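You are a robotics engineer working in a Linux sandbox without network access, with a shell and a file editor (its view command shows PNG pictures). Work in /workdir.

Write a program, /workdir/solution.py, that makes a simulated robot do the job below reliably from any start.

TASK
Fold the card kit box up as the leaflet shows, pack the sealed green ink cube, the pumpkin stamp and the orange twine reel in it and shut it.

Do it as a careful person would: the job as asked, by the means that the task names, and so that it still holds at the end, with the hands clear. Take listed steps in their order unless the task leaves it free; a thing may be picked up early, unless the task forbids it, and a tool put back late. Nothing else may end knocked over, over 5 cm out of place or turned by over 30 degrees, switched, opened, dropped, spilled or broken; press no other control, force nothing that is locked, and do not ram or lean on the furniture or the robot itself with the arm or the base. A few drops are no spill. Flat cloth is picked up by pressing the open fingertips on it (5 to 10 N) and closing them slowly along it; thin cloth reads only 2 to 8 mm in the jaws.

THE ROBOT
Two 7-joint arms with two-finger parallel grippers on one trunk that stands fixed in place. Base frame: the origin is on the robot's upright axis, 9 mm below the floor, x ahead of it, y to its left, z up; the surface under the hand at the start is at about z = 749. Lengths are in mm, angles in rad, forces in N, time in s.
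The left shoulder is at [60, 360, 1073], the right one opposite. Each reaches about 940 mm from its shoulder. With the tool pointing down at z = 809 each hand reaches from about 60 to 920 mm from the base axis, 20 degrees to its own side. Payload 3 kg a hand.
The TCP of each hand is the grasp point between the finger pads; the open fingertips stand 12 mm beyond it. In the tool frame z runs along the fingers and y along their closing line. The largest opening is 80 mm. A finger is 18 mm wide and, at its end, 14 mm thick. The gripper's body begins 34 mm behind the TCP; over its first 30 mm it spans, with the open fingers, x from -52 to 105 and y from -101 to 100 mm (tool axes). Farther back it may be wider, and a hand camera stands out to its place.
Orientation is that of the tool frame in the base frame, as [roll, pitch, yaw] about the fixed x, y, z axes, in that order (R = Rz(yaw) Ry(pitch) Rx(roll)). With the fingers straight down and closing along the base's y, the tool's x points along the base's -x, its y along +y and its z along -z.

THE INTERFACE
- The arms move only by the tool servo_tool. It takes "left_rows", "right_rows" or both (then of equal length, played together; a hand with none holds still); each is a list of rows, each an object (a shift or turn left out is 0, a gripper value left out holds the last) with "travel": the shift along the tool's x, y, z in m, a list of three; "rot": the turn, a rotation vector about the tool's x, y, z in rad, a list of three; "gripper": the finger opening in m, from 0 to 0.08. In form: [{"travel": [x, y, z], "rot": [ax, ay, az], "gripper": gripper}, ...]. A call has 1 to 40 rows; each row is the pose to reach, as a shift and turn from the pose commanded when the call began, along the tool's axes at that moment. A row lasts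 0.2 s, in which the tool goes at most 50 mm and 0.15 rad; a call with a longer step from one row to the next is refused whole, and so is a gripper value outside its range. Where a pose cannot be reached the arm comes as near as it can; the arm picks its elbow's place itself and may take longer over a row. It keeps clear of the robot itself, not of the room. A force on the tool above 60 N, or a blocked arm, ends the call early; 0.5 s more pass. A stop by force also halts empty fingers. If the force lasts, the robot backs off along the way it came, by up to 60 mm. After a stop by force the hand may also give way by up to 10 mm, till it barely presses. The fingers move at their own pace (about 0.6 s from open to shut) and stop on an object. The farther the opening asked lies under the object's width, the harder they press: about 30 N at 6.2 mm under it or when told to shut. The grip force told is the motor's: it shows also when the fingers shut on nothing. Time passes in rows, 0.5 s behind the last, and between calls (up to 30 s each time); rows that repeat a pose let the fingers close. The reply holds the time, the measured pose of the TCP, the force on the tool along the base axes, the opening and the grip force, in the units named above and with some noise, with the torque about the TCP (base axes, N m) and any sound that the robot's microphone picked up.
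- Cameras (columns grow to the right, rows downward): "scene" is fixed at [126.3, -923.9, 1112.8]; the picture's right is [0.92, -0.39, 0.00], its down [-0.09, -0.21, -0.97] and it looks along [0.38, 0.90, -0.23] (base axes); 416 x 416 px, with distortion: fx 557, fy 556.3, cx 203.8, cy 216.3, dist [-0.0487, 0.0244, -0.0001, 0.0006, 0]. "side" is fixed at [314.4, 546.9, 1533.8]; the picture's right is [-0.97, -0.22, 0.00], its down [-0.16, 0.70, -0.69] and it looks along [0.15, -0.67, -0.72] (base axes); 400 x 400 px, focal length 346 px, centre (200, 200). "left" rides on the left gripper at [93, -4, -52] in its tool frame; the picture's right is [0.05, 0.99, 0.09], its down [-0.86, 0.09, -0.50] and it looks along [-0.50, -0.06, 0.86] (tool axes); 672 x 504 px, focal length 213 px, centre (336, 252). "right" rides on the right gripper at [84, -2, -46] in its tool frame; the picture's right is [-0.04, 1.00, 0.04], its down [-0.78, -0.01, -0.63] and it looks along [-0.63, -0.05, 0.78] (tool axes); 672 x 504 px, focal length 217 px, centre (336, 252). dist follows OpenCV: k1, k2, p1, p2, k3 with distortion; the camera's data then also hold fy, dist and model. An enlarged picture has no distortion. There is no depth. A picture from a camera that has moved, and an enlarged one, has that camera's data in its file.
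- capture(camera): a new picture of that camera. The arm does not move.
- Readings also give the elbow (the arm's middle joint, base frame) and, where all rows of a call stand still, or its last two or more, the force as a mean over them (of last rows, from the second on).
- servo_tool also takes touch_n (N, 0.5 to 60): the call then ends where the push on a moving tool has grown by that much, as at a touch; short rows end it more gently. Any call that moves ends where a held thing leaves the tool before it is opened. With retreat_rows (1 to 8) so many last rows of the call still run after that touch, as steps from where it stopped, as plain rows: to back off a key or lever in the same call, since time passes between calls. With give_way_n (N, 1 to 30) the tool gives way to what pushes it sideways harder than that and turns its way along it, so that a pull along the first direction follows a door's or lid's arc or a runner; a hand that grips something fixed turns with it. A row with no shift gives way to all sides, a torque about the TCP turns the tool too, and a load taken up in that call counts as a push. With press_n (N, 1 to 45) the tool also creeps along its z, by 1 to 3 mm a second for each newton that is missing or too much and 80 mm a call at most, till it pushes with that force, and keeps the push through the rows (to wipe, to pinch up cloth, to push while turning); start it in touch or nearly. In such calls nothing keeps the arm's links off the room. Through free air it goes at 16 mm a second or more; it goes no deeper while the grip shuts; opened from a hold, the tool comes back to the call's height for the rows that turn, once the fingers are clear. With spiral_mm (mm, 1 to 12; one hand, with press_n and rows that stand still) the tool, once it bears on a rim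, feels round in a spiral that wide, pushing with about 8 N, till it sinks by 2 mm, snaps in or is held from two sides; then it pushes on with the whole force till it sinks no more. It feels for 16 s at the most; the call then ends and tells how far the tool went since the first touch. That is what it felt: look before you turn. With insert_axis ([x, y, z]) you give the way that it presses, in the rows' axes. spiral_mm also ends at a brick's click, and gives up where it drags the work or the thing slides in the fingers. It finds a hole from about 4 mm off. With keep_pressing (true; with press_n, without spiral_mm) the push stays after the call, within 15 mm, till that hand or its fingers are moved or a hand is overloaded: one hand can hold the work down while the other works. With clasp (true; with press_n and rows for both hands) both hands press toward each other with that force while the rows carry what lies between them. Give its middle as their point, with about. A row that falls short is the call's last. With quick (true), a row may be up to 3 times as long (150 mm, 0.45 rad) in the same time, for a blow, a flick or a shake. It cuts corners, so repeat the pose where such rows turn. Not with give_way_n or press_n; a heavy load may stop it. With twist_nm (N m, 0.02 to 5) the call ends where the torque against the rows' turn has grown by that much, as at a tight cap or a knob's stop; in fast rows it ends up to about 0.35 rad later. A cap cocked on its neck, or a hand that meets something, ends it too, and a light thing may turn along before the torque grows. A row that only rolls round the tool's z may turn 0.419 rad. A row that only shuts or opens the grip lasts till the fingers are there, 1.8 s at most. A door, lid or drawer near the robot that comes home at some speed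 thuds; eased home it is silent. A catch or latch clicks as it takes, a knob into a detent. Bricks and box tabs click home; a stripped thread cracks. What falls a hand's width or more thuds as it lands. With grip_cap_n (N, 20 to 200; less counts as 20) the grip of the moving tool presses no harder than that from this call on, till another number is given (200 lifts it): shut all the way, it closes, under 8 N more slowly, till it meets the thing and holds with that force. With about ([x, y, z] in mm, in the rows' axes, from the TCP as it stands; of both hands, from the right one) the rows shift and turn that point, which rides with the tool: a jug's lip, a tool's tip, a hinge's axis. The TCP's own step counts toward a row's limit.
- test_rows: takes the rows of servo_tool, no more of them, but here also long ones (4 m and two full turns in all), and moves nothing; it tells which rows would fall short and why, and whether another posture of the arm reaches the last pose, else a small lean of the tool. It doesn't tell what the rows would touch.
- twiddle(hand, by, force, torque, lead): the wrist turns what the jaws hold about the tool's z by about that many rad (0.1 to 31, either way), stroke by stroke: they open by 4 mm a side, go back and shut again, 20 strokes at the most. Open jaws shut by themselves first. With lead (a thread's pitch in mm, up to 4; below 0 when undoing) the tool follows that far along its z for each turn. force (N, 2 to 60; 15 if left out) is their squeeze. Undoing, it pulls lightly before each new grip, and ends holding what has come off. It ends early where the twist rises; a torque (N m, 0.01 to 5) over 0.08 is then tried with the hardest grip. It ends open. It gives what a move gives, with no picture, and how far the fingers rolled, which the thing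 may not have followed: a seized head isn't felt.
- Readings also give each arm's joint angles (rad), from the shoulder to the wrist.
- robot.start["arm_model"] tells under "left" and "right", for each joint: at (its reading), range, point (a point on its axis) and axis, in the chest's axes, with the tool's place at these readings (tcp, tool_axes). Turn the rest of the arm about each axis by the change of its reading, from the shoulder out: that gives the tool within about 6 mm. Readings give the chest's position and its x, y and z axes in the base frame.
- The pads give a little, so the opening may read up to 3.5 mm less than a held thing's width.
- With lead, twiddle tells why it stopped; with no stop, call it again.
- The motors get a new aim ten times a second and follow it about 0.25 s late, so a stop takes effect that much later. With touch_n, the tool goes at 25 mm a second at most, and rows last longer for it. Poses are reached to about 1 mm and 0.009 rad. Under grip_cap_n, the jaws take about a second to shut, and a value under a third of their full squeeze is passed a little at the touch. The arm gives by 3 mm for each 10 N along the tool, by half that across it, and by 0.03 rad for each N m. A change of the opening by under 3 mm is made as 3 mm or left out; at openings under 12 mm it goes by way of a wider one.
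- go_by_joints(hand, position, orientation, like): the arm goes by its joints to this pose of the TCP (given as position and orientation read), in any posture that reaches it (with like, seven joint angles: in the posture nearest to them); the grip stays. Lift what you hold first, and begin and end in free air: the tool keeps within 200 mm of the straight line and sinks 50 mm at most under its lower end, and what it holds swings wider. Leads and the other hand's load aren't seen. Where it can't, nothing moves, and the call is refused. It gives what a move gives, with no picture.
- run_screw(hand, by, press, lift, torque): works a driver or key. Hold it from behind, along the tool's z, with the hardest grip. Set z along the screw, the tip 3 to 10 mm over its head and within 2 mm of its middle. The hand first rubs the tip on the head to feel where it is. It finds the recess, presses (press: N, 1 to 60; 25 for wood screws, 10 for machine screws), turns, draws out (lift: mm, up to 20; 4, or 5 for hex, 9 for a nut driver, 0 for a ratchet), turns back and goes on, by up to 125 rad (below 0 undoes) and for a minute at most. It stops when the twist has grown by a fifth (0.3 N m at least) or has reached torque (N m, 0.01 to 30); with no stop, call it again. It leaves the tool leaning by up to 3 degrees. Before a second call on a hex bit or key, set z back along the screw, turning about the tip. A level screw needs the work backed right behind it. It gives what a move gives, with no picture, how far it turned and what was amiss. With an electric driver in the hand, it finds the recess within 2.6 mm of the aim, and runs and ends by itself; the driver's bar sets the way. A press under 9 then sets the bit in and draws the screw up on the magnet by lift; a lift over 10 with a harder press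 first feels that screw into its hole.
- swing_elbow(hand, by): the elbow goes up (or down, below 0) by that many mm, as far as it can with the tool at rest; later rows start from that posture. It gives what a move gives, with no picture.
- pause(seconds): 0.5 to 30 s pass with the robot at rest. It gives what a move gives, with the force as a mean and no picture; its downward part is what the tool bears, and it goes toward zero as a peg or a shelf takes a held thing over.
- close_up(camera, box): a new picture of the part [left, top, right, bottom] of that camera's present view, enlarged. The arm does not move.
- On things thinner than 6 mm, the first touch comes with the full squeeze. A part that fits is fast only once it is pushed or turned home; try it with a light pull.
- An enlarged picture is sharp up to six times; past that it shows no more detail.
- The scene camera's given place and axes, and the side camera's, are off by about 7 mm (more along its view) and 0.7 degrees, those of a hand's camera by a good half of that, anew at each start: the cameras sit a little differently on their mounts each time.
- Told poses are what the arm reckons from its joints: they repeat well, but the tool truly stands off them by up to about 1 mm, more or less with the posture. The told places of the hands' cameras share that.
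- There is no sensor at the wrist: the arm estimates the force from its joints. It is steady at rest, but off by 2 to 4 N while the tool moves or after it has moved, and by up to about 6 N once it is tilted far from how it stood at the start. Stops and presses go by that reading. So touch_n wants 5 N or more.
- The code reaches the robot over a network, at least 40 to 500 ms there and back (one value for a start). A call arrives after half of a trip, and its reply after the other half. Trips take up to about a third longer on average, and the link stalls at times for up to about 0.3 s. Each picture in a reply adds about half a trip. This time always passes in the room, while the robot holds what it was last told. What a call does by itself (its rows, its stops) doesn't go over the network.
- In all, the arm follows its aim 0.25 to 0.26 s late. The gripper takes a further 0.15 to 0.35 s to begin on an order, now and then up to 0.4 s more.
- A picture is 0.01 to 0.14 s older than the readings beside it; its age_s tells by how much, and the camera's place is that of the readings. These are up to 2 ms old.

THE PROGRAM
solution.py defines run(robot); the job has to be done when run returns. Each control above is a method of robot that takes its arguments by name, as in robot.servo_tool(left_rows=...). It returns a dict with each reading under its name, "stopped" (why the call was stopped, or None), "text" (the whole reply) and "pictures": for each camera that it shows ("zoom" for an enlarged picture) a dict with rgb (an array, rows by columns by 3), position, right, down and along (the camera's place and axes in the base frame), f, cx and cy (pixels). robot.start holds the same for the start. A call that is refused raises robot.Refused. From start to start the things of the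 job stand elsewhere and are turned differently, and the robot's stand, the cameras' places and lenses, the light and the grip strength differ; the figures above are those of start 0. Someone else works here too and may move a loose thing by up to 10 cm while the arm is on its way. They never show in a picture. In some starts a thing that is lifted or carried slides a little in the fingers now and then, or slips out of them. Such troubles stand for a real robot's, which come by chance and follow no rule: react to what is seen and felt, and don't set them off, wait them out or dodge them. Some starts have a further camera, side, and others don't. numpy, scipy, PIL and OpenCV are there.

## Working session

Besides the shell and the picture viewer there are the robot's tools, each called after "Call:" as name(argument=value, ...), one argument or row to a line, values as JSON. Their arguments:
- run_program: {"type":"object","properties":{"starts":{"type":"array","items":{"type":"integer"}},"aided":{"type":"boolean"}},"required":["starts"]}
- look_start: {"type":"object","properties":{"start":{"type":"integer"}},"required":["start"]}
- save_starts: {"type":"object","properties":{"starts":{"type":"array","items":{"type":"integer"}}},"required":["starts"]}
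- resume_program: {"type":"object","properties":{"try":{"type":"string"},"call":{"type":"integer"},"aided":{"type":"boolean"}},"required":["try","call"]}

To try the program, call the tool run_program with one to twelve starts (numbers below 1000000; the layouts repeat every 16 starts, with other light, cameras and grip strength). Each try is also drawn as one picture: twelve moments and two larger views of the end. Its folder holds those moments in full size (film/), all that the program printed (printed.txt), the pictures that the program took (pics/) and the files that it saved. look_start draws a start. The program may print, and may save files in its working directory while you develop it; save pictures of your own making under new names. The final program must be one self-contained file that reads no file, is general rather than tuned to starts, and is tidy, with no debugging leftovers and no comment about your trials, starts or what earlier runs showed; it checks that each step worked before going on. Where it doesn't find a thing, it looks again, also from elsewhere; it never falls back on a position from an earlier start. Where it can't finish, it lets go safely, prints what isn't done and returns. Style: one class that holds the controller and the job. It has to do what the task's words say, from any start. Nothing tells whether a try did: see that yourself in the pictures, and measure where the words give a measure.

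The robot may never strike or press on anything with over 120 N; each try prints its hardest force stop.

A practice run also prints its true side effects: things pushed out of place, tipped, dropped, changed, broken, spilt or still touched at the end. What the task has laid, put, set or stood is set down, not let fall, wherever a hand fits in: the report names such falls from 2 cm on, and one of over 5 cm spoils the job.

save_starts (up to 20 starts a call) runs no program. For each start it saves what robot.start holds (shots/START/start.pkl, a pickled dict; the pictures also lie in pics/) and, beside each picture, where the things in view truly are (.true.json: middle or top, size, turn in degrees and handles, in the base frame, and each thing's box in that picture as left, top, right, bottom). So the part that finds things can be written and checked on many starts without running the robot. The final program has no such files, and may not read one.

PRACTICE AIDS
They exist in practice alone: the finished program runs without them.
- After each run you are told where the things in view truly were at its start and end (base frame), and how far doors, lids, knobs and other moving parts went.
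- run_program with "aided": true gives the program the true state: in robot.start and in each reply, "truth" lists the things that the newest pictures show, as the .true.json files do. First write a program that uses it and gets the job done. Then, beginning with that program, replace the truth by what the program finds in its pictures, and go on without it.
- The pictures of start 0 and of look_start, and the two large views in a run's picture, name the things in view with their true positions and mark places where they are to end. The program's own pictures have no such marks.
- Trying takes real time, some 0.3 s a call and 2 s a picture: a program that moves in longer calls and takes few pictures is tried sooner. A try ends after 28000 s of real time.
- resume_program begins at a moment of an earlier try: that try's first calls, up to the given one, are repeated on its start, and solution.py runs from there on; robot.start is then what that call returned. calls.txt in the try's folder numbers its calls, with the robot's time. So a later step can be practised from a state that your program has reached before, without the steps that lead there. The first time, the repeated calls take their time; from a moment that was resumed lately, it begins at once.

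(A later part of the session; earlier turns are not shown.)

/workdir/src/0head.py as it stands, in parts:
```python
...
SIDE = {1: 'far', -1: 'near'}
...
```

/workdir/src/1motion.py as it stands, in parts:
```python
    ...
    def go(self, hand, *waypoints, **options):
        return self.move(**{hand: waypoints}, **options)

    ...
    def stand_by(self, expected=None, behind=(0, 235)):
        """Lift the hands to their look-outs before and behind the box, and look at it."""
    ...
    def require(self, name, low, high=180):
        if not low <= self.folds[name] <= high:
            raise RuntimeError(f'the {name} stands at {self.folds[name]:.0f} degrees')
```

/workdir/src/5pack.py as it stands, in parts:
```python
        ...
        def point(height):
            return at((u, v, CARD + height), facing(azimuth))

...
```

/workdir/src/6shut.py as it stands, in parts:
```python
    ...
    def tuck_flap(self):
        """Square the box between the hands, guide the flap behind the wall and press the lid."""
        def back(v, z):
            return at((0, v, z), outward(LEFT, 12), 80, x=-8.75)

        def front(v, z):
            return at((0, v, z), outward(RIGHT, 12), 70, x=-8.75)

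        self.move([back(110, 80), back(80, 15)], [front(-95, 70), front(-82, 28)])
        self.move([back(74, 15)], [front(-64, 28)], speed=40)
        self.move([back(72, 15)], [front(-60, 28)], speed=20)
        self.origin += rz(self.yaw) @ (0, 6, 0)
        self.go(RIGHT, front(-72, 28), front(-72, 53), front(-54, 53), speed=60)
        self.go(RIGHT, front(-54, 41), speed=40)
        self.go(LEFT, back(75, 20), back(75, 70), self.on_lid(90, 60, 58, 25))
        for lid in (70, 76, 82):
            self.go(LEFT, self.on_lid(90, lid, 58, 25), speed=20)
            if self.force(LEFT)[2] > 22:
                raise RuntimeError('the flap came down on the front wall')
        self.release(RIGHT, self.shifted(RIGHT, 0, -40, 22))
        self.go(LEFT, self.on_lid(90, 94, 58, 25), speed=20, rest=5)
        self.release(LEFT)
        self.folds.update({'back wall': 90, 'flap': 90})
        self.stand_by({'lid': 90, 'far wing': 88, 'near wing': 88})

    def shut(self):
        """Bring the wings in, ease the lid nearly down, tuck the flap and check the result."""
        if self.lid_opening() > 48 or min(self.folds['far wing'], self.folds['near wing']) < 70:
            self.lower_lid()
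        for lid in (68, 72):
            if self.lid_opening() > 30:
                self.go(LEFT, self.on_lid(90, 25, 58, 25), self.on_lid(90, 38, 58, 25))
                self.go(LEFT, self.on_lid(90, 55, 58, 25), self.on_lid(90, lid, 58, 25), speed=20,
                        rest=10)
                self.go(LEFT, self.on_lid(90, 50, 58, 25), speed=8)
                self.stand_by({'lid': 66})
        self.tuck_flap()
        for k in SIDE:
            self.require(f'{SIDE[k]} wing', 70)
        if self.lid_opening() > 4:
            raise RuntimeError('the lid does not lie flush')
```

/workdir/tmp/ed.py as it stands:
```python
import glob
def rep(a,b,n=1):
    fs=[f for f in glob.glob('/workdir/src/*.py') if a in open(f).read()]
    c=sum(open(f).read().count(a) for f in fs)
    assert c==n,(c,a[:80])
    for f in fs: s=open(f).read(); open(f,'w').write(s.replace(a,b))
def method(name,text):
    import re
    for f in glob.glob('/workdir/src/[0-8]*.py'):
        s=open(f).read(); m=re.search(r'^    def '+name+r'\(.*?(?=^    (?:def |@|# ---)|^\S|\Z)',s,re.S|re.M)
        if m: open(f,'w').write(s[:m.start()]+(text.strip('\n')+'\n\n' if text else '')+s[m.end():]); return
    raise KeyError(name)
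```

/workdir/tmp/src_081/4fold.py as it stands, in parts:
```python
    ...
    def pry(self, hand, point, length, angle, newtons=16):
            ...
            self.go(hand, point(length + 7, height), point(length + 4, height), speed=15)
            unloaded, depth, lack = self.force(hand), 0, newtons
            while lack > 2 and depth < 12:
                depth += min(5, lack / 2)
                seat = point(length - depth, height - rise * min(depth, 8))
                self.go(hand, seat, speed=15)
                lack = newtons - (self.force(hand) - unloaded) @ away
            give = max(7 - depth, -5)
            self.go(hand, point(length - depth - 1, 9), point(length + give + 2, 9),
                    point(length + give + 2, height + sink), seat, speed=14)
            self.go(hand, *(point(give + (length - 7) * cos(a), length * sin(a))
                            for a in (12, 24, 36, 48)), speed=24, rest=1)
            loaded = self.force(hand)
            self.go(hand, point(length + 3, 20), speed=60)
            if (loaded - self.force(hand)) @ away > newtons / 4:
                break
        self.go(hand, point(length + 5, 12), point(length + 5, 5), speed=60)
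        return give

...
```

```bash
cd /workdir && cat > tmp/e.py <<'E'
from ed import *
rep("""            self.go(hand, point(length - depth - 1, 9), point(length + give + 2, 9),
                    point(length + give + 2, height + sink), seat, speed=14)
""","""            down = [point(length + give + 3, z) for z in (9, height + sink + 1, height, height)]
            self.go(hand, point(length - depth - 1, 9), *down, seat, speed=14)
""")
rep("""        self.folds.update({'back wall': 90, 'flap': 90})
        self.stand_by({'lid': 90, 'far wing': 88, 'near wing': 88})
""","""        self.folds['back wall'] = 90
        self.stand_by({'lid': 90, 'far wing': 88, 'near wing': 88, 'flap': 90})
""")
rep("""        for k in SIDE:
            self.require(f'{SIDE[k]} wing', 70)
""","""        for name in ('far wing', 'near wing', 'flap'):
            self.require(name, 70)
""")
E
cd tmp && python3 e.py; cd ..; awk 'length>100{print FILENAME": "FNR}' src/[0-8]*.py; ./mk fails=9
```

```text
dry 525,130: 797 s, 430 calls; lay_out:808 noik 0 left; roll_inner_wall:983 hands 3 ; release:325 hands 1 ; fold_lid_rims:1129 hands 2 ; raise_lid:1156 elbow -598 ; lower_lid:1413 arms -5 j6-j7
```

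Call:
run_program(
  starts=[119,120,121,123,124,127,114,116],
)

```text
start 119: the program ran to its end; ended at 729 s after 416 calls; force stops 0; side effects: none; picture: runs/086_start119/film.png
truly, at the start (base frame, mm): card kit box middle [606.0, 121.0, 734.0], turned 53.0 degrees; sealed green ink cube middle [575.0, -110.0, 748.0], turned -85.0 degrees; card kit box inside top [604.0, 122.0, 735.0], turned 53.0 degrees; pumpkin stamp middle [515.0, -134.0, 749.0], turned -27.0 degrees; orange twine reel middle [437.0, -148.0, 750.0], turned 137.0 degrees; card kit box lid middle [470.0, 223.0, 734.0], turned to -0.0 degrees (shut 90.0, open 0.0); card kit box back wall middle [536.0, 174.0, 734.0], turned to -0.0 degrees (shut 90.0, open 0.0); card kit box right lid wing middle [520.0, 294.0, 734.0], turned to 0.0 degrees (shut 90.0, open 0.0); card kit box right back ear middle [594.0, 251.0, 734.0], turned to 0.0 degrees (shut 90.0, open 0.0); card kit box left lid wing middle [416.0, 154.0, 734.0], turned to 0.0 degrees (shut 90.0, open 0.0); card kit box lid flap middle [408.0, 269.0, 734.0], turned to 0.0 degrees (shut 90.0, open 0.0); card kit box left back ear middle [478.0, 95.0, 734.0], turned to 0.0 degrees (shut 90.0, open 0.0); card kit box right side middle [664.0, 199.0, 734.0], turned to 0.0 degrees (shut 90.0, open 0.0); card kit box left side middle [548.0, 43.0, 734.0], turned to 0.0 degrees (shut 90.0, open 0.0); card kit box front wall middle [676.0, 69.0, 734.0], turned to -0.0 degrees (shut 90.0, open 0.0); kit goods tray middle [528.0, -145.0, 738.0], turned -72.0 degrees
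truly, at the end (base frame, mm): card kit box middle [523.0, 136.0, 734.0], turned -5.0 degrees; sealed green ink cube middle [525.0, 163.0, 746.0], turned -95.0 degrees; card kit box inside top [523.0, 137.0, 735.0], turned -5.0 degrees; pumpkin stamp middle [482.0, 129.0, 747.0], turned -6.0 degrees; orange twine reel middle [563.0, 126.0, 749.0], turned 72.0 degrees; card kit box wall top middle [517.0, 72.0, 775.0], turned to 79.9 degrees (shut 90.0, open 0.0); card kit box lid flap middle [518.0, 81.0, 760.0], turned to 92.2 degrees (shut 90.0, open 0.0); card kit box inner wall middle [517.0, 76.0, 756.0], turned to 98.9 degrees (shut 90.0, open 0.0); card kit box front wall middle [516.0, 69.0, 754.0], turned to 89.4 degrees (shut 90.0, open 0.0); card kit box lid middle [523.0, 142.0, 775.0], turned to 90.7 degrees (shut 90.0, open 0.0); card kit box right front ear middle [568.0, 68.0, 755.0], turned to 89.5 degrees (shut 90.0, open 0.0); card kit box left front ear middle [466.0, 77.0, 755.0], turned to 89.5 degrees (shut 90.0, open 0.0); card kit box right lid wing middle [596.0, 132.0, 760.0], turned to 87.0 degrees (shut 90.0, open 0.0); card kit box left lid wing middle [451.0, 146.0, 760.0], turned to 87.0 degrees (shut 90.0, open 0.0); card kit box right side middle [599.0, 128.0, 754.0], turned to 88.8 degrees (shut 90.0, open 0.0); card kit box left side middle [446.0, 143.0, 754.0], turned to 88.8 degrees (shut 90.0, open 0.0)
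truly, parts that move: card kit box lid turns from 90 (shut) to 0 (open) degrees: -0 at the start, -0 to 90.7 on the way, 90.7 at the end; card kit box back wall turns from 90 (shut) to 0 (open) degrees: -0 at the start, -0.3 to 90.7 on the way, 88.7 at the end; card kit box right lid wing turns from 90 (shut) to 0 (open) degrees: 0 at the start, 0 to 91.7 on the way, 87 at the end; card kit box right back ear turns from 90 (shut) to 0 (open) degrees: 0 at the start, 0 to 163.2 on the way, 90.8 at the end; card kit box left lid wing turns from 90 (shut) to 0 (open) degrees: 0 at the start, 0 to 92.4 on the way, 87 at the end; card kit box lid flap turns from 90 (shut) to 0 (open) degrees: 0 at the start, -2.3 to 170.2 on the way, 92.2 at the end; card kit box left back ear turns from 90 (shut) to 0 (open) degrees: 0 at the start, 0 to 162 on the way, 90.8 at the end; card kit box right side turns from 90 (shut) to 0 (open) degrees: 0 at the start, 0 to 115.2 on the way, 88.8 at the end
The box is folded, packed and shut.

start 120: the program ran to its end; ended at 1520 s after 814 calls; force stops 0; side effects: kit tray was pushed out of place; picture: runs/086_start120/film.png
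truly, at the start (base frame, mm): card kit box middle [489.0, 222.0, 734.0], turned 147.0 degrees; sealed green ink cube middle [346.0, -113.0, 748.0], turned 110.0 degrees; card kit box inside top [488.0, 221.0, 735.0], turned 147.0 degrees; pumpkin stamp middle [431.0, -99.0, 749.0], turned 163.0 degrees; orange twine reel middle [527.0, -75.0, 750.0], turned 121.0 degrees; kit goods tray middle [442.0, -103.0, 738.0], turned -77.0 degrees; card kit box wall top middle [549.0, 316.0, 734.0], turned to -0.0 degrees (shut 90.0, open 0.0); card kit box front wall middle [536.0, 295.0, 734.0], turned to -0.0 degrees (shut 90.0, open 0.0); card kit box inner wall middle [562.0, 335.0, 734.0], turned to 0.0 degrees (shut 90.0, open 0.0); card kit box left front ear middle [618.0, 244.0, 734.0], turned to -0.0 degrees (shut 90.0, open 0.0); card kit box left lid wing middle [469.0, 31.0, 734.0], turned to 0.0 degrees (shut 90.0, open 0.0); card kit box left side middle [570.0, 169.0, 734.0], turned to 0.0 degrees (shut 90.0, open 0.0); card kit box right front ear middle [455.0, 349.0, 734.0], turned to -0.0 degrees (shut 90.0, open 0.0); kit box leaflet middle [840.0, 239.0, 865.0], turned -101.0 degrees; card kit box right side middle [407.0, 275.0, 734.0], turned to 0.0 degrees (shut 90.0, open 0.0); card kit box lid flap middle [355.0, 15.0, 734.0], turned to 0.0 degrees (shut 90.0, open 0.0)
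truly, at the end (base frame, mm): card kit box middle [380.0, 148.0, 734.0], turned -5.0 degrees; sealed green ink cube middle [335.0, -136.0, 748.0], turned 82.0 degrees; card kit box inside top [380.0, 150.0, 736.0], turned -5.0 degrees; pumpkin stamp middle [415.0, -164.0, 749.0], turned 135.0 degrees; orange twine reel middle [512.0, -186.0, 750.0], turned 93.0 degrees; card kit box inner wall middle [369.0, 24.0, 768.0], turned to 1.2 degrees (shut 90.0, open 0.0); card kit box right back ear middle [455.0, 218.0, 761.0], turned to 58.2 degrees (shut 90.0, open 0.0); card kit box right side middle [466.0, 141.0, 752.0], turned to 61.9 degrees (shut 90.0, open 0.0); card kit box wall top middle [371.0, 42.0, 753.0], turned to 12.2 degrees (shut 90.0, open 0.0); card kit box front wall middle [373.0, 63.0, 743.0], turned to 24.5 degrees (shut 90.0, open 0.0); card kit box left front ear middle [302.0, 79.0, 764.0], turned to 59.5 degrees (shut 90.0, open 0.0); card kit box right front ear middle [440.0, 66.0, 762.0], turned to 58.2 degrees (shut 90.0, open 0.0); card kit box back wall middle [387.0, 235.0, 734.0], turned to 0.0 degrees (shut 90.0, open 0.0); card kit box left back ear middle [313.0, 229.0, 762.0], turned to 59.3 degrees (shut 90.0, open 0.0); card kit box left side middle [291.0, 156.0, 750.0], turned to 51.9 degrees (shut 90.0, open 0.0); card kit box right lid wing middle [481.0, 312.0, 734.0], turned to 0.1 degrees (shut 90.0, open 0.0)
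truly, parts that move: card kit box wall top turns from 90 (shut) to 0 (open) degrees: -0 at the start, -4.3 to 52.2 on the way, 12.2 at the end; card kit box front wall turns from 90 (shut) to 0 (open) degrees: -0 at the start, -0 to 91.6 on the way, 24.5 at the end; card kit box inner wall turns from 90 (shut) to 0 (open) degrees: 0 at the start, -9.8 to 14.7 on the way, 1.2 at the end; card kit box left front ear turns from 90 (shut) to 0 (open) degrees: -0 at the start, -0 to 112.2 on the way, 59.5 at the end; card kit box left lid wing turns from 90 (shut) to 0 (open) degrees: 0 at the start, -0.1 to 0.3 on the way, 0.3 at the end; card kit box left side turns from 90 (shut) to 0 (open) degrees: 0 at the start, 0 to 116.5 on the way, 51.9 at the end; card kit box right front ear turns from 90 (shut) to 0 (open) degrees: -0 at the start, -0 to 109.9 on the way, 58.2 at the end; card kit box right side turns from 90 (shut) to 0 (open) degrees: 0 at the start, 0 to 116.4 on the way, 61.9 at the end
lay_out: the blank did not come to its work place
lay_out: the blank did not come to its work place
lay_out: the blank did not come to its work place
fold_front: the front wall stands at 12 degrees
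fold_front: the front wall stands at 15 degrees
fold_front: the front wall stands at 16 degrees
fold_front: the front wall stands at 17 degrees
fold_front: the front wall stands at 14 degrees
fold_front: the front wall stands at 14 degrees
fold_front: the front wall stands at 4 degrees
fold_front: the front wall stands at 20 degrees
Not done: locking the front wall, squaring the back ears, folding the back wall, folding the wings and the flap, raising the lid, packing the ink cube, packing the stamp, packing the twine reel, shutting the box.

start 121: the program ran to its end; ended at 959 s after 476 calls; force stops 0; side effects: none; picture: runs/086_start121/film.png
truly, at the start (base frame, mm): card kit box middle [621.0, 130.0, 736.0], turned -90.0 degrees; sealed green ink cube middle [604.0, -118.0, 748.0], turned -161.0 degrees; card kit box inside top [623.0, 130.0, 737.0], turned -90.0 degrees; pumpkin stamp middle [670.0, -144.0, 750.0], turned 156.0 degrees; orange twine reel middle [737.0, -171.0, 751.0], turned -106.0 degrees; kit goods tray middle [661.0, -153.0, 740.0], turned 73.0 degrees; card kit box front wall middle [534.0, 131.0, 736.0], turned to -0.0 degrees (shut 90.0, open 0.0); card kit box wall top middle [510.0, 131.0, 736.0], turned to -0.0 degrees (shut 90.0, open 0.0); card kit box left front ear middle [533.0, 228.0, 736.0], turned to -0.0 degrees (shut 90.0, open 0.0); card kit box left side middle [622.0, 227.0, 736.0], turned to 0.0 degrees (shut 90.0, open 0.0); card kit box inner wall middle [486.0, 131.0, 736.0], turned to 0.0 degrees (shut 90.0, open 0.0); card kit box right front ear middle [532.0, 34.0, 736.0], turned to -0.0 degrees (shut 90.0, open 0.0); card kit box right side middle [620.0, 33.0, 736.0],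 turned to 0.0 degrees (shut 90.0, open 0.0); card kit box back wall middle [708.0, 130.0, 736.0], turned to -0.0 degrees (shut 90.0, open 0.0); card kit box left back ear middle [708.0, 227.0, 736.0], turned to 0.0 degrees (shut 90.0, open 0.0); card kit box right back ear middle [707.0, 33.0, 736.0], turned to 0.0 degrees (shut 90.0, open 0.0)
truly, at the end (base frame, mm): card kit box middle [544.0, 143.0, 736.0], turned -7.0 degrees; sealed green ink cube middle [548.0, 172.0, 747.0], turned -96.0 degrees; card kit box inside top [545.0, 145.0, 737.0], turned -7.0 degrees; pumpkin stamp middle [502.0, 138.0, 749.0], turned 173.0 degrees; orange twine reel middle [584.0, 133.0, 750.0], turned -175.0 degrees; card kit box wall top middle [537.0, 80.0, 777.0], turned to 80.3 degrees (shut 90.0, open 0.0); card kit box lid flap middle [538.0, 87.0, 762.0], turned to 92.2 degrees (shut 90.0, open 0.0); card kit box inner wall middle [538.0, 84.0, 758.0], turned to 98.6 degrees (shut 90.0, open 0.0); card kit box front wall middle [537.0, 76.0, 756.0], turned to 89.4 degrees (shut 90.0, open 0.0); card kit box lid middle [545.0, 147.0, 777.0], turned to 88.7 degrees (shut 90.0, open 0.0); card kit box left front ear middle [486.0, 86.0, 757.0], turned to 89.5 degrees (shut 90.0, open 0.0); card kit box right front ear middle [588.0, 74.0, 757.0], turned to 89.5 degrees (shut 90.0, open 0.0); card kit box left lid wing middle [472.0, 153.0, 762.0], turned to 87.0 degrees (shut 90.0, open 0.0); card kit box right lid wing middle [617.0, 136.0, 762.0], turned to 87.0 degrees (shut 90.0, open 0.0); card kit box left side middle [468.0, 152.0, 756.0], turned to 88.8 degrees (shut 90.0, open 0.0); card kit box right side middle [621.0, 134.0, 756.0], turned to 88.8 degrees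 (shut 90.0, open 0.0)
truly, parts that move: card kit box front wall turns from 90 (shut) to 0 (open) degrees: -0 at the start, -0 to 90.9 on the way, 89.4 at the end; card kit box wall top turns from 90 (shut) to 0 (open) degrees: -0 at the start, -0 to 98 on the way, 80.3 at the end; card kit box left front ear turns from 90 (shut) to 0 (open) degrees: -0 at the start, -0 to 112.8 on the way, 89.5 at the end; card kit box left side turns from 90 (shut) to 0 (open) degrees: 0 at the start, 0 to 118 on the way, 88.8 at the end; card kit box inner wall turns from 90 (shut) to 0 (open) degrees: 0 at the start, -9.8 to 108.5 on the way, 98.6 at the end; card kit box right front ear turns from 90 (shut) to 0 (open) degrees: -0 at the start, -0 to 112.6 on the way, 89.5 at the end; card kit box right side turns from 90 (shut) to 0 (open) degrees: 0 at the start, 0 to 113.5 on the way, 88.8 at the end; card kit box back wall turns from 90 (shut) to 0 (open) degrees: -0 at the start, -0.3 to 90.7 on the way, 90.6 at the end
pack: the ink cube is no longer where it was seen
The box is folded, packed and shut.

start 123: the program ran to its end; ended at 834 s after 487 calls; force stops 0; side effects: none; picture: runs/086_start123/film.png
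truly, at the start (base frame, mm): card kit box middle [459.0, 304.0, 747.0], turned 37.0 degrees; sealed green ink cube middle [571.0, -87.0, 759.0], turned -88.0 degrees; card kit box inside top [458.0, 305.0, 748.0], turned 37.0 degrees; pumpkin stamp middle [568.0, 7.0, 761.0], turned 43.0 degrees; orange twine reel middle [512.0, 78.0, 761.0], turned 34.0 degrees; card kit box back wall middle [406.0, 373.0, 747.0], turned to -0.0 degrees (shut 90.0, open 0.0); card kit box left back ear middle [330.0, 314.0, 747.0], turned to 0.0 degrees (shut 90.0, open 0.0); card kit box left side middle [382.0, 245.0, 747.0], turned to 0.0 degrees (shut 90.0, open 0.0); card kit box lid middle [356.0, 439.0, 747.0], turned to -0.0 degrees (shut 90.0, open 0.0); card kit box left lid wing middle [286.0, 388.0, 747.0], turned to 0.0 degrees (shut 90.0, open 0.0); card kit box right back ear middle [484.0, 432.0, 747.0], turned to 0.0 degrees (shut 90.0, open 0.0); card kit box right side middle [537.0, 363.0, 747.0], turned to 0.0 degrees (shut 90.0, open 0.0); card kit box front wall middle [512.0, 235.0, 747.0], turned to -0.0 degrees (shut 90.0, open 0.0); card kit box left front ear middle [436.0, 175.0, 747.0], turned to -0.0 degrees (shut 90.0, open 0.0); card kit box wall top middle [527.0, 216.0, 747.0], turned to -0.0 degrees (shut 90.0, open 0.0); card kit box right lid wing middle [424.0, 494.0, 747.0], turned to 0.0 degrees (shut 90.0, open 0.0)
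truly, at the end (base frame, mm): card kit box middle [480.0, 222.0, 747.0], turned -9.0 degrees; sealed green ink cube middle [483.0, 251.0, 758.0], turned -98.0 degrees; card kit box inside top [480.0, 223.0, 748.0], turned -9.0 degrees; pumpkin stamp middle [437.0, 221.0, 760.0], turned -10.0 degrees; orange twine reel middle [520.0, 211.0, 760.0], turned -38.0 degrees; card kit box wall top middle [470.0, 159.0, 788.0], turned to 81.5 degrees (shut 90.0, open 0.0); card kit box lid flap middle [471.0, 166.0, 771.0], turned to 91.7 degrees (shut 90.0, open 0.0); card kit box inner wall middle [470.0, 162.0, 768.0], turned to 97.3 degrees (shut 90.0, open 0.0); card kit box front wall middle [469.0, 155.0, 767.0], turned to 89.3 degrees (shut 90.0, open 0.0); card kit box lid middle [480.0, 226.0, 787.0], turned to 89.9 degrees (shut 90.0, open 0.0); card kit box left front ear middle [419.0, 167.0, 768.0], turned to 89.5 degrees (shut 90.0, open 0.0); card kit box right front ear middle [520.0, 151.0, 768.0], turned to 89.5 degrees (shut 90.0, open 0.0); card kit box left lid wing middle [408.0, 235.0, 772.0], turned to 87.1 degrees (shut 90.0, open 0.0); card kit box right lid wing middle [552.0, 212.0, 772.0], turned to 87.1 degrees (shut 90.0, open 0.0); card kit box left side middle [404.0, 233.0, 767.0], turned to 88.9 degrees (shut 90.0, open 0.0); card kit box right side middle [556.0, 210.0, 767.0], turned to 88.9 degrees (shut 90.0, open 0.0)
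truly, parts that move: card kit box back wall turns from 90 (shut) to 0 (open) degrees: -0 at the start, -0.5 to 90.7 on the way, 90.5 at the end; card kit box left back ear turns from 90 (shut) to 0 (open) degrees: 0 at the start, 0 to 161.2 on the way, 90.8 at the end; card kit box left side turns from 90 (shut) to 0 (open) degrees: 0 at the start, 0 to 118.4 on the way, 88.9 at the end; card kit box lid turns from 90 (shut) to 0 (open) degrees: -0 at the start, -0 to 89.9 on the way, 89.9 at the end; card kit box left lid wing turns from 90 (shut) to 0 (open) degrees: 0 at the start, 0 to 90.5 on the way, 87.1 at the end; card kit box right back ear turns from 90 (shut) to 0 (open) degrees: 0 at the start, 0 to 162.4 on the way, 90.8 at the end; card kit box right side turns from 90 (shut) to 0 (open) degrees: 0 at the start, 0 to 112.1 on the way, 88.9 at the end; card kit box front wall turns from 90 (shut) to 0 (open) degrees: -0 at the start, -0 to 90.8 on the way, 89.3 at the end
fold_lid_rims: the near wing stands at 24 degrees
The box is folded, packed and shut.

start 124: the program ran to its end; ended at 798 s after 488 calls; force stops 0; side effects: none; picture: runs/086_start124/film.png
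truly, at the start (base frame, mm): card kit box middle [564.0, 126.0, 745.0], turned -39.0 degrees; sealed green ink cube middle [609.0, -121.0, 758.0], turned 119.0 degrees; card kit box inside top [565.0, 127.0, 747.0], turned -39.0 degrees; pumpkin stamp middle [561.0, -209.0, 760.0], turned 137.0 degrees; orange twine reel middle [514.0, -264.0, 760.0], turned -36.0 degrees; card kit box back wall middle [619.0, 194.0, 745.0], turned to -0.0 degrees (shut 90.0, open 0.0); card kit box left back ear middle [542.0, 254.0, 745.0], turned to 0.0 degrees (shut 90.0, open 0.0); card kit box left side middle [488.0, 186.0, 745.0], turned to 0.0 degrees (shut 90.0, open 0.0); card kit box lid middle [670.0, 258.0, 745.0], turned to -0.0 degrees (shut 90.0, open 0.0); kit goods tray middle [567.0, -196.0, 749.0], turned -24.0 degrees; card kit box left lid wing middle [603.0, 314.0, 745.0], turned to 0.0 degrees (shut 90.0, open 0.0); card kit box right back ear middle [694.0, 133.0, 745.0], turned to 0.0 degrees (shut 90.0, open 0.0); card kit box right side middle [640.0, 65.0, 745.0], turned to 0.0 degrees (shut 90.0, open 0.0); card kit box right lid wing middle [740.0, 206.0, 745.0], turned to 0.0 degrees (shut 90.0, open 0.0); card kit box front wall middle [510.0, 57.0, 745.0], turned to -0.0 degrees (shut 90.0, open 0.0); card kit box left front ear middle [433.0, 117.0, 745.0], turned to -0.0 degrees (shut 90.0, open 0.0)
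truly, at the end (base frame, mm): card kit box middle [524.0, 133.0, 745.0], turned -8.0 degrees; sealed green ink cube middle [527.0, 161.0, 757.0], turned 81.0 degrees; card kit box inside top [524.0, 134.0, 747.0], turned -8.0 degrees; pumpkin stamp middle [485.0, 126.0, 759.0], turned 173.0 degrees; orange twine reel middle [565.0, 119.0, 759.0], turned -110.0 degrees; card kit box wall top middle [515.0, 70.0, 787.0], turned to 81.0 degrees (shut 90.0, open 0.0); card kit box lid flap middle [516.0, 77.0, 771.0], turned to 91.7 degrees (shut 90.0, open 0.0); card kit box inner wall middle [516.0, 73.0, 767.0], turned to 97.9 degrees (shut 90.0, open 0.0); card kit box front wall middle [515.0, 66.0, 766.0], turned to 89.3 degrees (shut 90.0, open 0.0); card kit box lid middle [525.0, 137.0, 787.0], turned to 88.8 degrees (shut 90.0, open 0.0); card kit box left front ear middle [465.0, 77.0, 766.0], turned to 89.5 degrees (shut 90.0, open 0.0); card kit box right front ear middle [566.0, 63.0, 766.0], turned to 89.5 degrees (shut 90.0, open 0.0); card kit box left lid wing middle [452.0, 144.0, 772.0], turned to 87.0 degrees (shut 90.0, open 0.0); card kit box right lid wing middle [597.0, 124.0, 772.0], turned to 87.0 degrees (shut 90.0, open 0.0); card kit box left side middle [448.0, 143.0, 766.0], turned to 88.8 degrees (shut 90.0, open 0.0); card kit box right side middle [600.0, 122.0, 766.0], turned to 88.8 degrees (shut 90.0, open 0.0)
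truly, parts that move: card kit box back wall turns from 90 (shut) to 0 (open) degrees: -0 at the start, -0.2 to 90.7 on the way, 90.6 at the end; card kit box left back ear turns from 90 (shut) to 0 (open) degrees: 0 at the start, 0 to 163.7 on the way, 90 at the end; card kit box left side turns from 90 (shut) to 0 (open) degrees: 0 at the start, 0 to 117.6 on the way, 88.8 at the end; card kit box lid turns from 90 (shut) to 0 (open) degrees: -0 at the start, -0.1 to 88.8 on the way, 88.8 at the end; card kit box left lid wing turns from 90 (shut) to 0 (open) degrees: 0 at the start, -0.1 to 94.5 on the way, 87 at the end; card kit box right back ear turns from 90 (shut) to 0 (open) degrees: 0 at the start, 0 to 160.1 on the way, 90 at the end; card kit box right side turns from 90 (shut) to 0 (open) degrees: 0 at the start, 0 to 113 on the way, 88.8 at the end; card kit box right lid wing turns from 90 (shut) to 0 (open) degrees: 0 at the start, 0 to 93.1 on the way, 87 at the end
fold_front: the front wall is not between the fingers
pack: the stamp is no longer where it was seen
The box is folded, packed and shut.

start 127: the program ran to its end; ended at 943 s after 521 calls; force stops 1, the hardest at 60 N; side effects: none; picture: runs/086_start127/film.png
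truly, at the start (base frame, mm): card kit box middle [494.0, 189.0, 747.0], turned -109.0 degrees; sealed green ink cube middle [606.0, -89.0, 760.0], turned -26.0 degrees; card kit box inside top [495.0, 188.0, 749.0], turned -109.0 degrees; pumpkin stamp middle [545.0, -108.0, 762.0], turned 109.0 degrees; orange twine reel middle [487.0, -179.0, 763.0], turned 60.0 degrees; card kit box left side middle [525.0, 280.0, 747.0], turned to 0.0 degrees (shut 90.0, open 0.0); card kit box left back ear middle [607.0, 252.0, 747.0], turned to 0.0 degrees (shut 90.0, open 0.0); card kit box back wall middle [576.0, 160.0, 747.0], turned to -0.0 degrees (shut 90.0, open 0.0); card kit box left front ear middle [441.0, 309.0, 747.0], turned to -0.0 degrees (shut 90.0, open 0.0); card kit box front wall middle [411.0, 217.0, 747.0], turned to -0.0 degrees (shut 90.0, open 0.0); card kit box left lid wing middle [685.0, 215.0, 747.0], turned to 0.0 degrees (shut 90.0, open 0.0); card kit box lid middle [654.0, 134.0, 747.0], turned to -0.0 degrees (shut 90.0, open 0.0); kit goods tray middle [559.0, -119.0, 752.0], turned -51.0 degrees; card kit box wall top middle [389.0, 225.0, 747.0], turned to -0.0 degrees (shut 90.0, open 0.0); card kit box right side middle [462.0, 97.0, 747.0], turned to 0.0 degrees (shut 90.0, open 0.0); card kit box right back ear middle [544.0, 69.0, 747.0], turned to 0.0 degrees (shut 90.0, open 0.0)
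truly, at the end (base frame, mm): card kit box middle [527.0, 132.0, 747.0], turned -9.0 degrees; sealed green ink cube middle [531.0, 160.0, 759.0], turned -9.0 degrees; card kit box inside top [527.0, 134.0, 749.0], turned -9.0 degrees; pumpkin stamp middle [485.0, 128.0, 761.0], turned -10.0 degrees; orange twine reel middle [566.0, 119.0, 762.0], turned 0.0 degrees; card kit box wall top middle [516.0, 70.0, 789.0], turned to 81.4 degrees (shut 90.0, open 0.0); card kit box lid flap middle [518.0, 79.0, 773.0], turned to 92.4 degrees (shut 90.0, open 0.0); card kit box inner wall middle [517.0, 73.0, 769.0], turned to 97.5 degrees (shut 90.0, open 0.0); card kit box front wall middle [516.0, 66.0, 768.0], turned to 89.3 degrees (shut 90.0, open 0.0); card kit box lid middle [528.0, 139.0, 789.0], turned to 91.4 degrees (shut 90.0, open 0.0); card kit box left front ear middle [466.0, 78.0, 768.0], turned to 89.5 degrees (shut 90.0, open 0.0); card kit box right front ear middle [567.0, 62.0, 768.0], turned to 89.5 degrees (shut 90.0, open 0.0); card kit box left lid wing middle [455.0, 148.0, 774.0], turned to 87.0 degrees (shut 90.0, open 0.0); card kit box right lid wing middle [599.0, 124.0, 774.0], turned to 87.0 degrees (shut 90.0, open 0.0); card kit box left side middle [451.0, 145.0, 768.0], turned to 88.8 degrees (shut 90.0, open 0.0); card kit box right side middle [602.0, 120.0, 768.0], turned to 88.8 degrees (shut 90.0, open 0.0)
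truly, parts that move: card kit box left side turns from 90 (shut) to 0 (open) degrees: 0 at the start, 0 to 119.3 on the way, 88.8 at the end; card kit box left back ear turns from 90 (shut) to 0 (open) degrees: 0 at the start, 0 to 162.1 on the way, 90.7 at the end; card kit box back wall turns from 90 (shut) to 0 (open) degrees: -0 at the start, -0.3 to 90.8 on the way, 88.1 at the end; card kit box left front ear turns from 90 (shut) to 0 (open) degrees: -0 at the start, -0 to 116.3 on the way, 89.5 at the end; card kit box front wall turns from 90 (shut) to 0 (open) degrees: -0 at the start, -0 to 90.8 on the way, 89.3 at the end; card kit box left lid wing turns from 90 (shut) to 0 (open) degrees: 0 at the start, -0.1 to 88.7 on the way, 87 at the end; card kit box lid turns from 90 (shut) to 0 (open) degrees: -0 at the start, -0.1 to 91.4 on the way, 91.4 at the end; card kit box wall top turns from 90 (shut) to 0 (open) degrees: -0 at the start, -0 to 97.8 on the way, 81.4 at the end
lay_out: stopped in row 9 (left hand): the force on the tool passed its limit at 60 N (the readings are from after the stop); the commanded pose is now the measured one
lay_out: a pose was out of reach
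lay_out: a pose was out of reach
lay_out: a pose was out of reach
lay_out: stopped in row 1 (left hand): the arm was blocked (arm near the robot's body); the commanded pose is now the measured one
pack: the stamp slipped out of the fingers
The box is folded, packed and shut.

start 114: the program ran to its end; ended at 904 s after 479 calls; force stops 0; side effects: none; picture: runs/086_start114/film.png
truly, at the start (base frame, mm): card kit box middle [652.0, 197.0, 743.0], turned 97.0 degrees; sealed green ink cube middle [655.0, -103.0, 756.0], turned 58.0 degrees; card kit box inside top [651.0, 197.0, 744.0], turned 97.0 degrees; pumpkin stamp middle [566.0, -135.0, 757.0], turned -66.0 degrees; orange twine reel middle [509.0, -125.0, 758.0], turned -23.0 degrees; card kit box right back ear middle [554.0, 282.0, 743.0], turned to 0.0 degrees (shut 90.0, open 0.0); card kit box right side middle [640.0, 293.0, 743.0], turned to 0.0 degrees (shut 90.0, open 0.0); card kit box back wall middle [566.0, 186.0, 743.0], turned to -0.0 degrees (shut 90.0, open 0.0); card kit box right lid wing middle [471.0, 261.0, 743.0], turned to 0.0 degrees (shut 90.0, open 0.0); card kit box lid middle [485.0, 175.0, 743.0], turned to -0.0 degrees (shut 90.0, open 0.0); card kit box right front ear middle [728.0, 304.0, 743.0], turned to -0.0 degrees (shut 90.0, open 0.0); card kit box front wall middle [739.0, 208.0, 743.0], turned to -0.0 degrees (shut 90.0, open 0.0); card kit box left back ear middle [579.0, 90.0, 743.0], turned to 0.0 degrees (shut 90.0, open 0.0); card kit box left side middle [665.0, 100.0, 743.0], turned to 0.0 degrees (shut 90.0, open 0.0); card kit box wall top middle [763.0, 211.0, 743.0], turned to -0.0 degrees (shut 90.0, open 0.0); card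 kit box left lid wing middle [493.0, 88.0, 743.0], turned to 0.0 degrees (shut 90.0, open 0.0)
truly, at the end (base frame, mm): card kit box middle [525.0, 141.0, 743.0], turned -7.0 degrees; sealed green ink cube middle [528.0, 169.0, 754.0], turned 83.0 degrees; card kit box inside top [525.0, 143.0, 744.0], turned -7.0 degrees; pumpkin stamp middle [487.0, 135.0, 756.0], turned -8.0 degrees; orange twine reel middle [566.0, 129.0, 757.0], turned -90.0 degrees; card kit box wall top middle [517.0, 78.0, 784.0], turned to 81.2 degrees (shut 90.0, open 0.0); card kit box lid flap middle [518.0, 85.0, 770.0], turned to 92.8 degrees (shut 90.0, open 0.0); card kit box inner wall middle [518.0, 82.0, 764.0], turned to 97.7 degrees (shut 90.0, open 0.0); card kit box front wall middle [517.0, 75.0, 763.0], turned to 89.3 degrees (shut 90.0, open 0.0); card kit box lid middle [526.0, 146.0, 785.0], turned to 88.2 degrees (shut 90.0, open 0.0); card kit box left front ear middle [466.0, 85.0, 764.0], turned to 89.5 degrees (shut 90.0, open 0.0); card kit box right front ear middle [568.0, 72.0, 764.0], turned to 89.5 degrees (shut 90.0, open 0.0); card kit box left lid wing middle [453.0, 152.0, 770.0], turned to 86.9 degrees (shut 90.0, open 0.0); card kit box right lid wing middle [598.0, 133.0, 770.0], turned to 87.0 degrees (shut 90.0, open 0.0); card kit box left side middle [449.0, 151.0, 763.0], turned to 88.8 degrees (shut 90.0, open 0.0); card kit box right side middle [602.0, 131.0, 763.0], turned to 88.8 degrees (shut 90.0, open 0.0)
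truly, parts that move: card kit box right back ear turns from 90 (shut) to 0 (open) degrees: 0 at the start, 0 to 162.5 on the way, 90 at the end; card kit box right side turns from 90 (shut) to 0 (open) degrees: 0 at the start, 0 to 116.4 on the way, 88.8 at the end; card kit box back wall turns from 90 (shut) to 0 (open) degrees: -0 at the start, -0.2 to 90.7 on the way, 90.6 at the end; card kit box right lid wing turns from 90 (shut) to 0 (open) degrees: 0 at the start, 0 to 91.6 on the way, 87 at the end; card kit box lid turns from 90 (shut) to 0 (open) degrees: -0 at the start, -0.1 to 88.2 on the way, 88.2 at the end; card kit box right front ear turns from 90 (shut) to 0 (open) degrees: -0 at the start, -0 to 112.4 on the way, 89.5 at the end; card kit box front wall turns from 90 (shut) to 0 (open) degrees: -0 at the start, -0 to 90.7 on the way, 89.3 at the end; card kit box left back ear turns from 90 (shut) to 0 (open) degrees: 0 at the start, 0 to 162.5 on the way, 90 at the end
pack: the ink cube is no longer where it was seen
The box is folded, packed and shut.

start 116: the program ran to its end; ended at 801 s after 468 calls; force stops 0; side effects: none; picture: runs/086_start116/film.png
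truly, at the start (base frame, mm): card kit box middle [537.0, 111.0, 732.0], turned 101.0 degrees; sealed green ink cube middle [485.0, -103.0, 746.0], turned -83.0 degrees; card kit box inside top [535.0, 110.0, 733.0], turned 101.0 degrees; pumpkin stamp middle [493.0, -178.0, 746.0], turned -174.0 degrees; orange twine reel middle [526.0, -268.0, 747.0], turned -63.0 degrees; kit goods tray middle [502.0, -188.0, 736.0], turned 13.0 degrees; card kit box wall top middle [646.0, 132.0, 732.0], turned to -0.0 degrees (shut 90.0, open 0.0); card kit box inner wall middle [669.0, 137.0, 732.0], turned to -0.0 degrees (shut 90.0, open 0.0); card kit box front wall middle [623.0, 128.0, 732.0], turned to -0.0 degrees (shut 90.0, open 0.0); card kit box right front ear middle [605.0, 223.0, 732.0], turned to -0.0 degrees (shut 90.0, open 0.0); card kit box left front ear middle [643.0, 33.0, 732.0], turned to -0.0 degrees (shut 90.0, open 0.0); card kit box right side middle [518.0, 206.0, 732.0], turned to 0.0 degrees (shut 90.0, open 0.0); card kit box left side middle [556.0, 15.0, 732.0], turned to 0.0 degrees (shut 90.0, open 0.0); card kit box back wall middle [452.0, 94.0, 732.0], turned to -0.0 degrees (shut 90.0, open 0.0); card kit box right back ear middle [433.0, 189.0, 732.0], turned to 0.0 degrees (shut 90.0, open 0.0); card kit box left back ear middle [471.0, -1.0, 732.0], turned to 0.0 degrees (shut 90.0, open 0.0)
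truly, at the end (base frame, mm): card kit box middle [523.0, 147.0, 732.0], turned -4.0 degrees; sealed green ink cube middle [525.0, 175.0, 745.0], turned -94.0 degrees; card kit box inside top [523.0, 149.0, 733.0], turned -4.0 degrees; pumpkin stamp middle [483.0, 139.0, 745.0], turned 176.0 degrees; orange twine reel middle [565.0, 136.0, 746.0], turned -122.0 degrees; card kit box wall top middle [518.0, 84.0, 773.0], turned to 80.3 degrees (shut 90.0, open 0.0); card kit box lid flap middle [518.0, 91.0, 758.0], turned to 91.8 degrees (shut 90.0, open 0.0); card kit box inner wall middle [518.0, 88.0, 754.0], turned to 98.6 degrees (shut 90.0, open 0.0); card kit box front wall middle [518.0, 81.0, 752.0], turned to 89.4 degrees (shut 90.0, open 0.0); card kit box lid middle [523.0, 152.0, 773.0], turned to 88.8 degrees (shut 90.0, open 0.0); card kit box left front ear middle [467.0, 88.0, 753.0], turned to 89.5 degrees (shut 90.0, open 0.0); card kit box right front ear middle [569.0, 80.0, 753.0], turned to 89.5 degrees (shut 90.0, open 0.0); card kit box left lid wing middle [450.0, 154.0, 758.0], turned to 87.0 degrees (shut 90.0, open 0.0); card kit box right lid wing middle [595.0, 144.0, 758.0], turned to 87.0 degrees (shut 90.0, open 0.0); card kit box left side middle [446.0, 153.0, 752.0], turned to 88.8 degrees (shut 90.0, open 0.0); card kit box right side middle [599.0, 142.0, 752.0], turned to 88.8 degrees (shut 90.0, open 0.0)
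truly, parts that move: card kit box wall top turns from 90 (shut) to 0 (open) degrees: -0 at the start, -0 to 98 on the way, 80.3 at the end; card kit box inner wall turns from 90 (shut) to 0 (open) degrees: -0 at the start, -9.6 to 108.7 on the way, 98.6 at the end; card kit box front wall turns from 90 (shut) to 0 (open) degrees: -0 at the start, -0 to 90.9 on the way, 89.4 at the end; card kit box right front ear turns from 90 (shut) to 0 (open) degrees: -0 at the start, -0 to 114.1 on the way, 89.5 at the end; card kit box left front ear turns from 90 (shut) to 0 (open) degrees: -0 at the start, -0 to 114.8 on the way, 89.5 at the end; card kit box right side turns from 90 (shut) to 0 (open) degrees: 0 at the start, 0 to 115.7 on the way, 88.8 at the end; card kit box left side turns from 90 (shut) to 0 (open) degrees: 0 at the start, 0 to 120.7 on the way, 88.8 at the end; card kit box back wall turns from 90 (shut) to 0 (open) degrees: -0 at the start, -0.4 to 91.1 on the way, 90.6 at the end
The box is folded, packed and shut.
```

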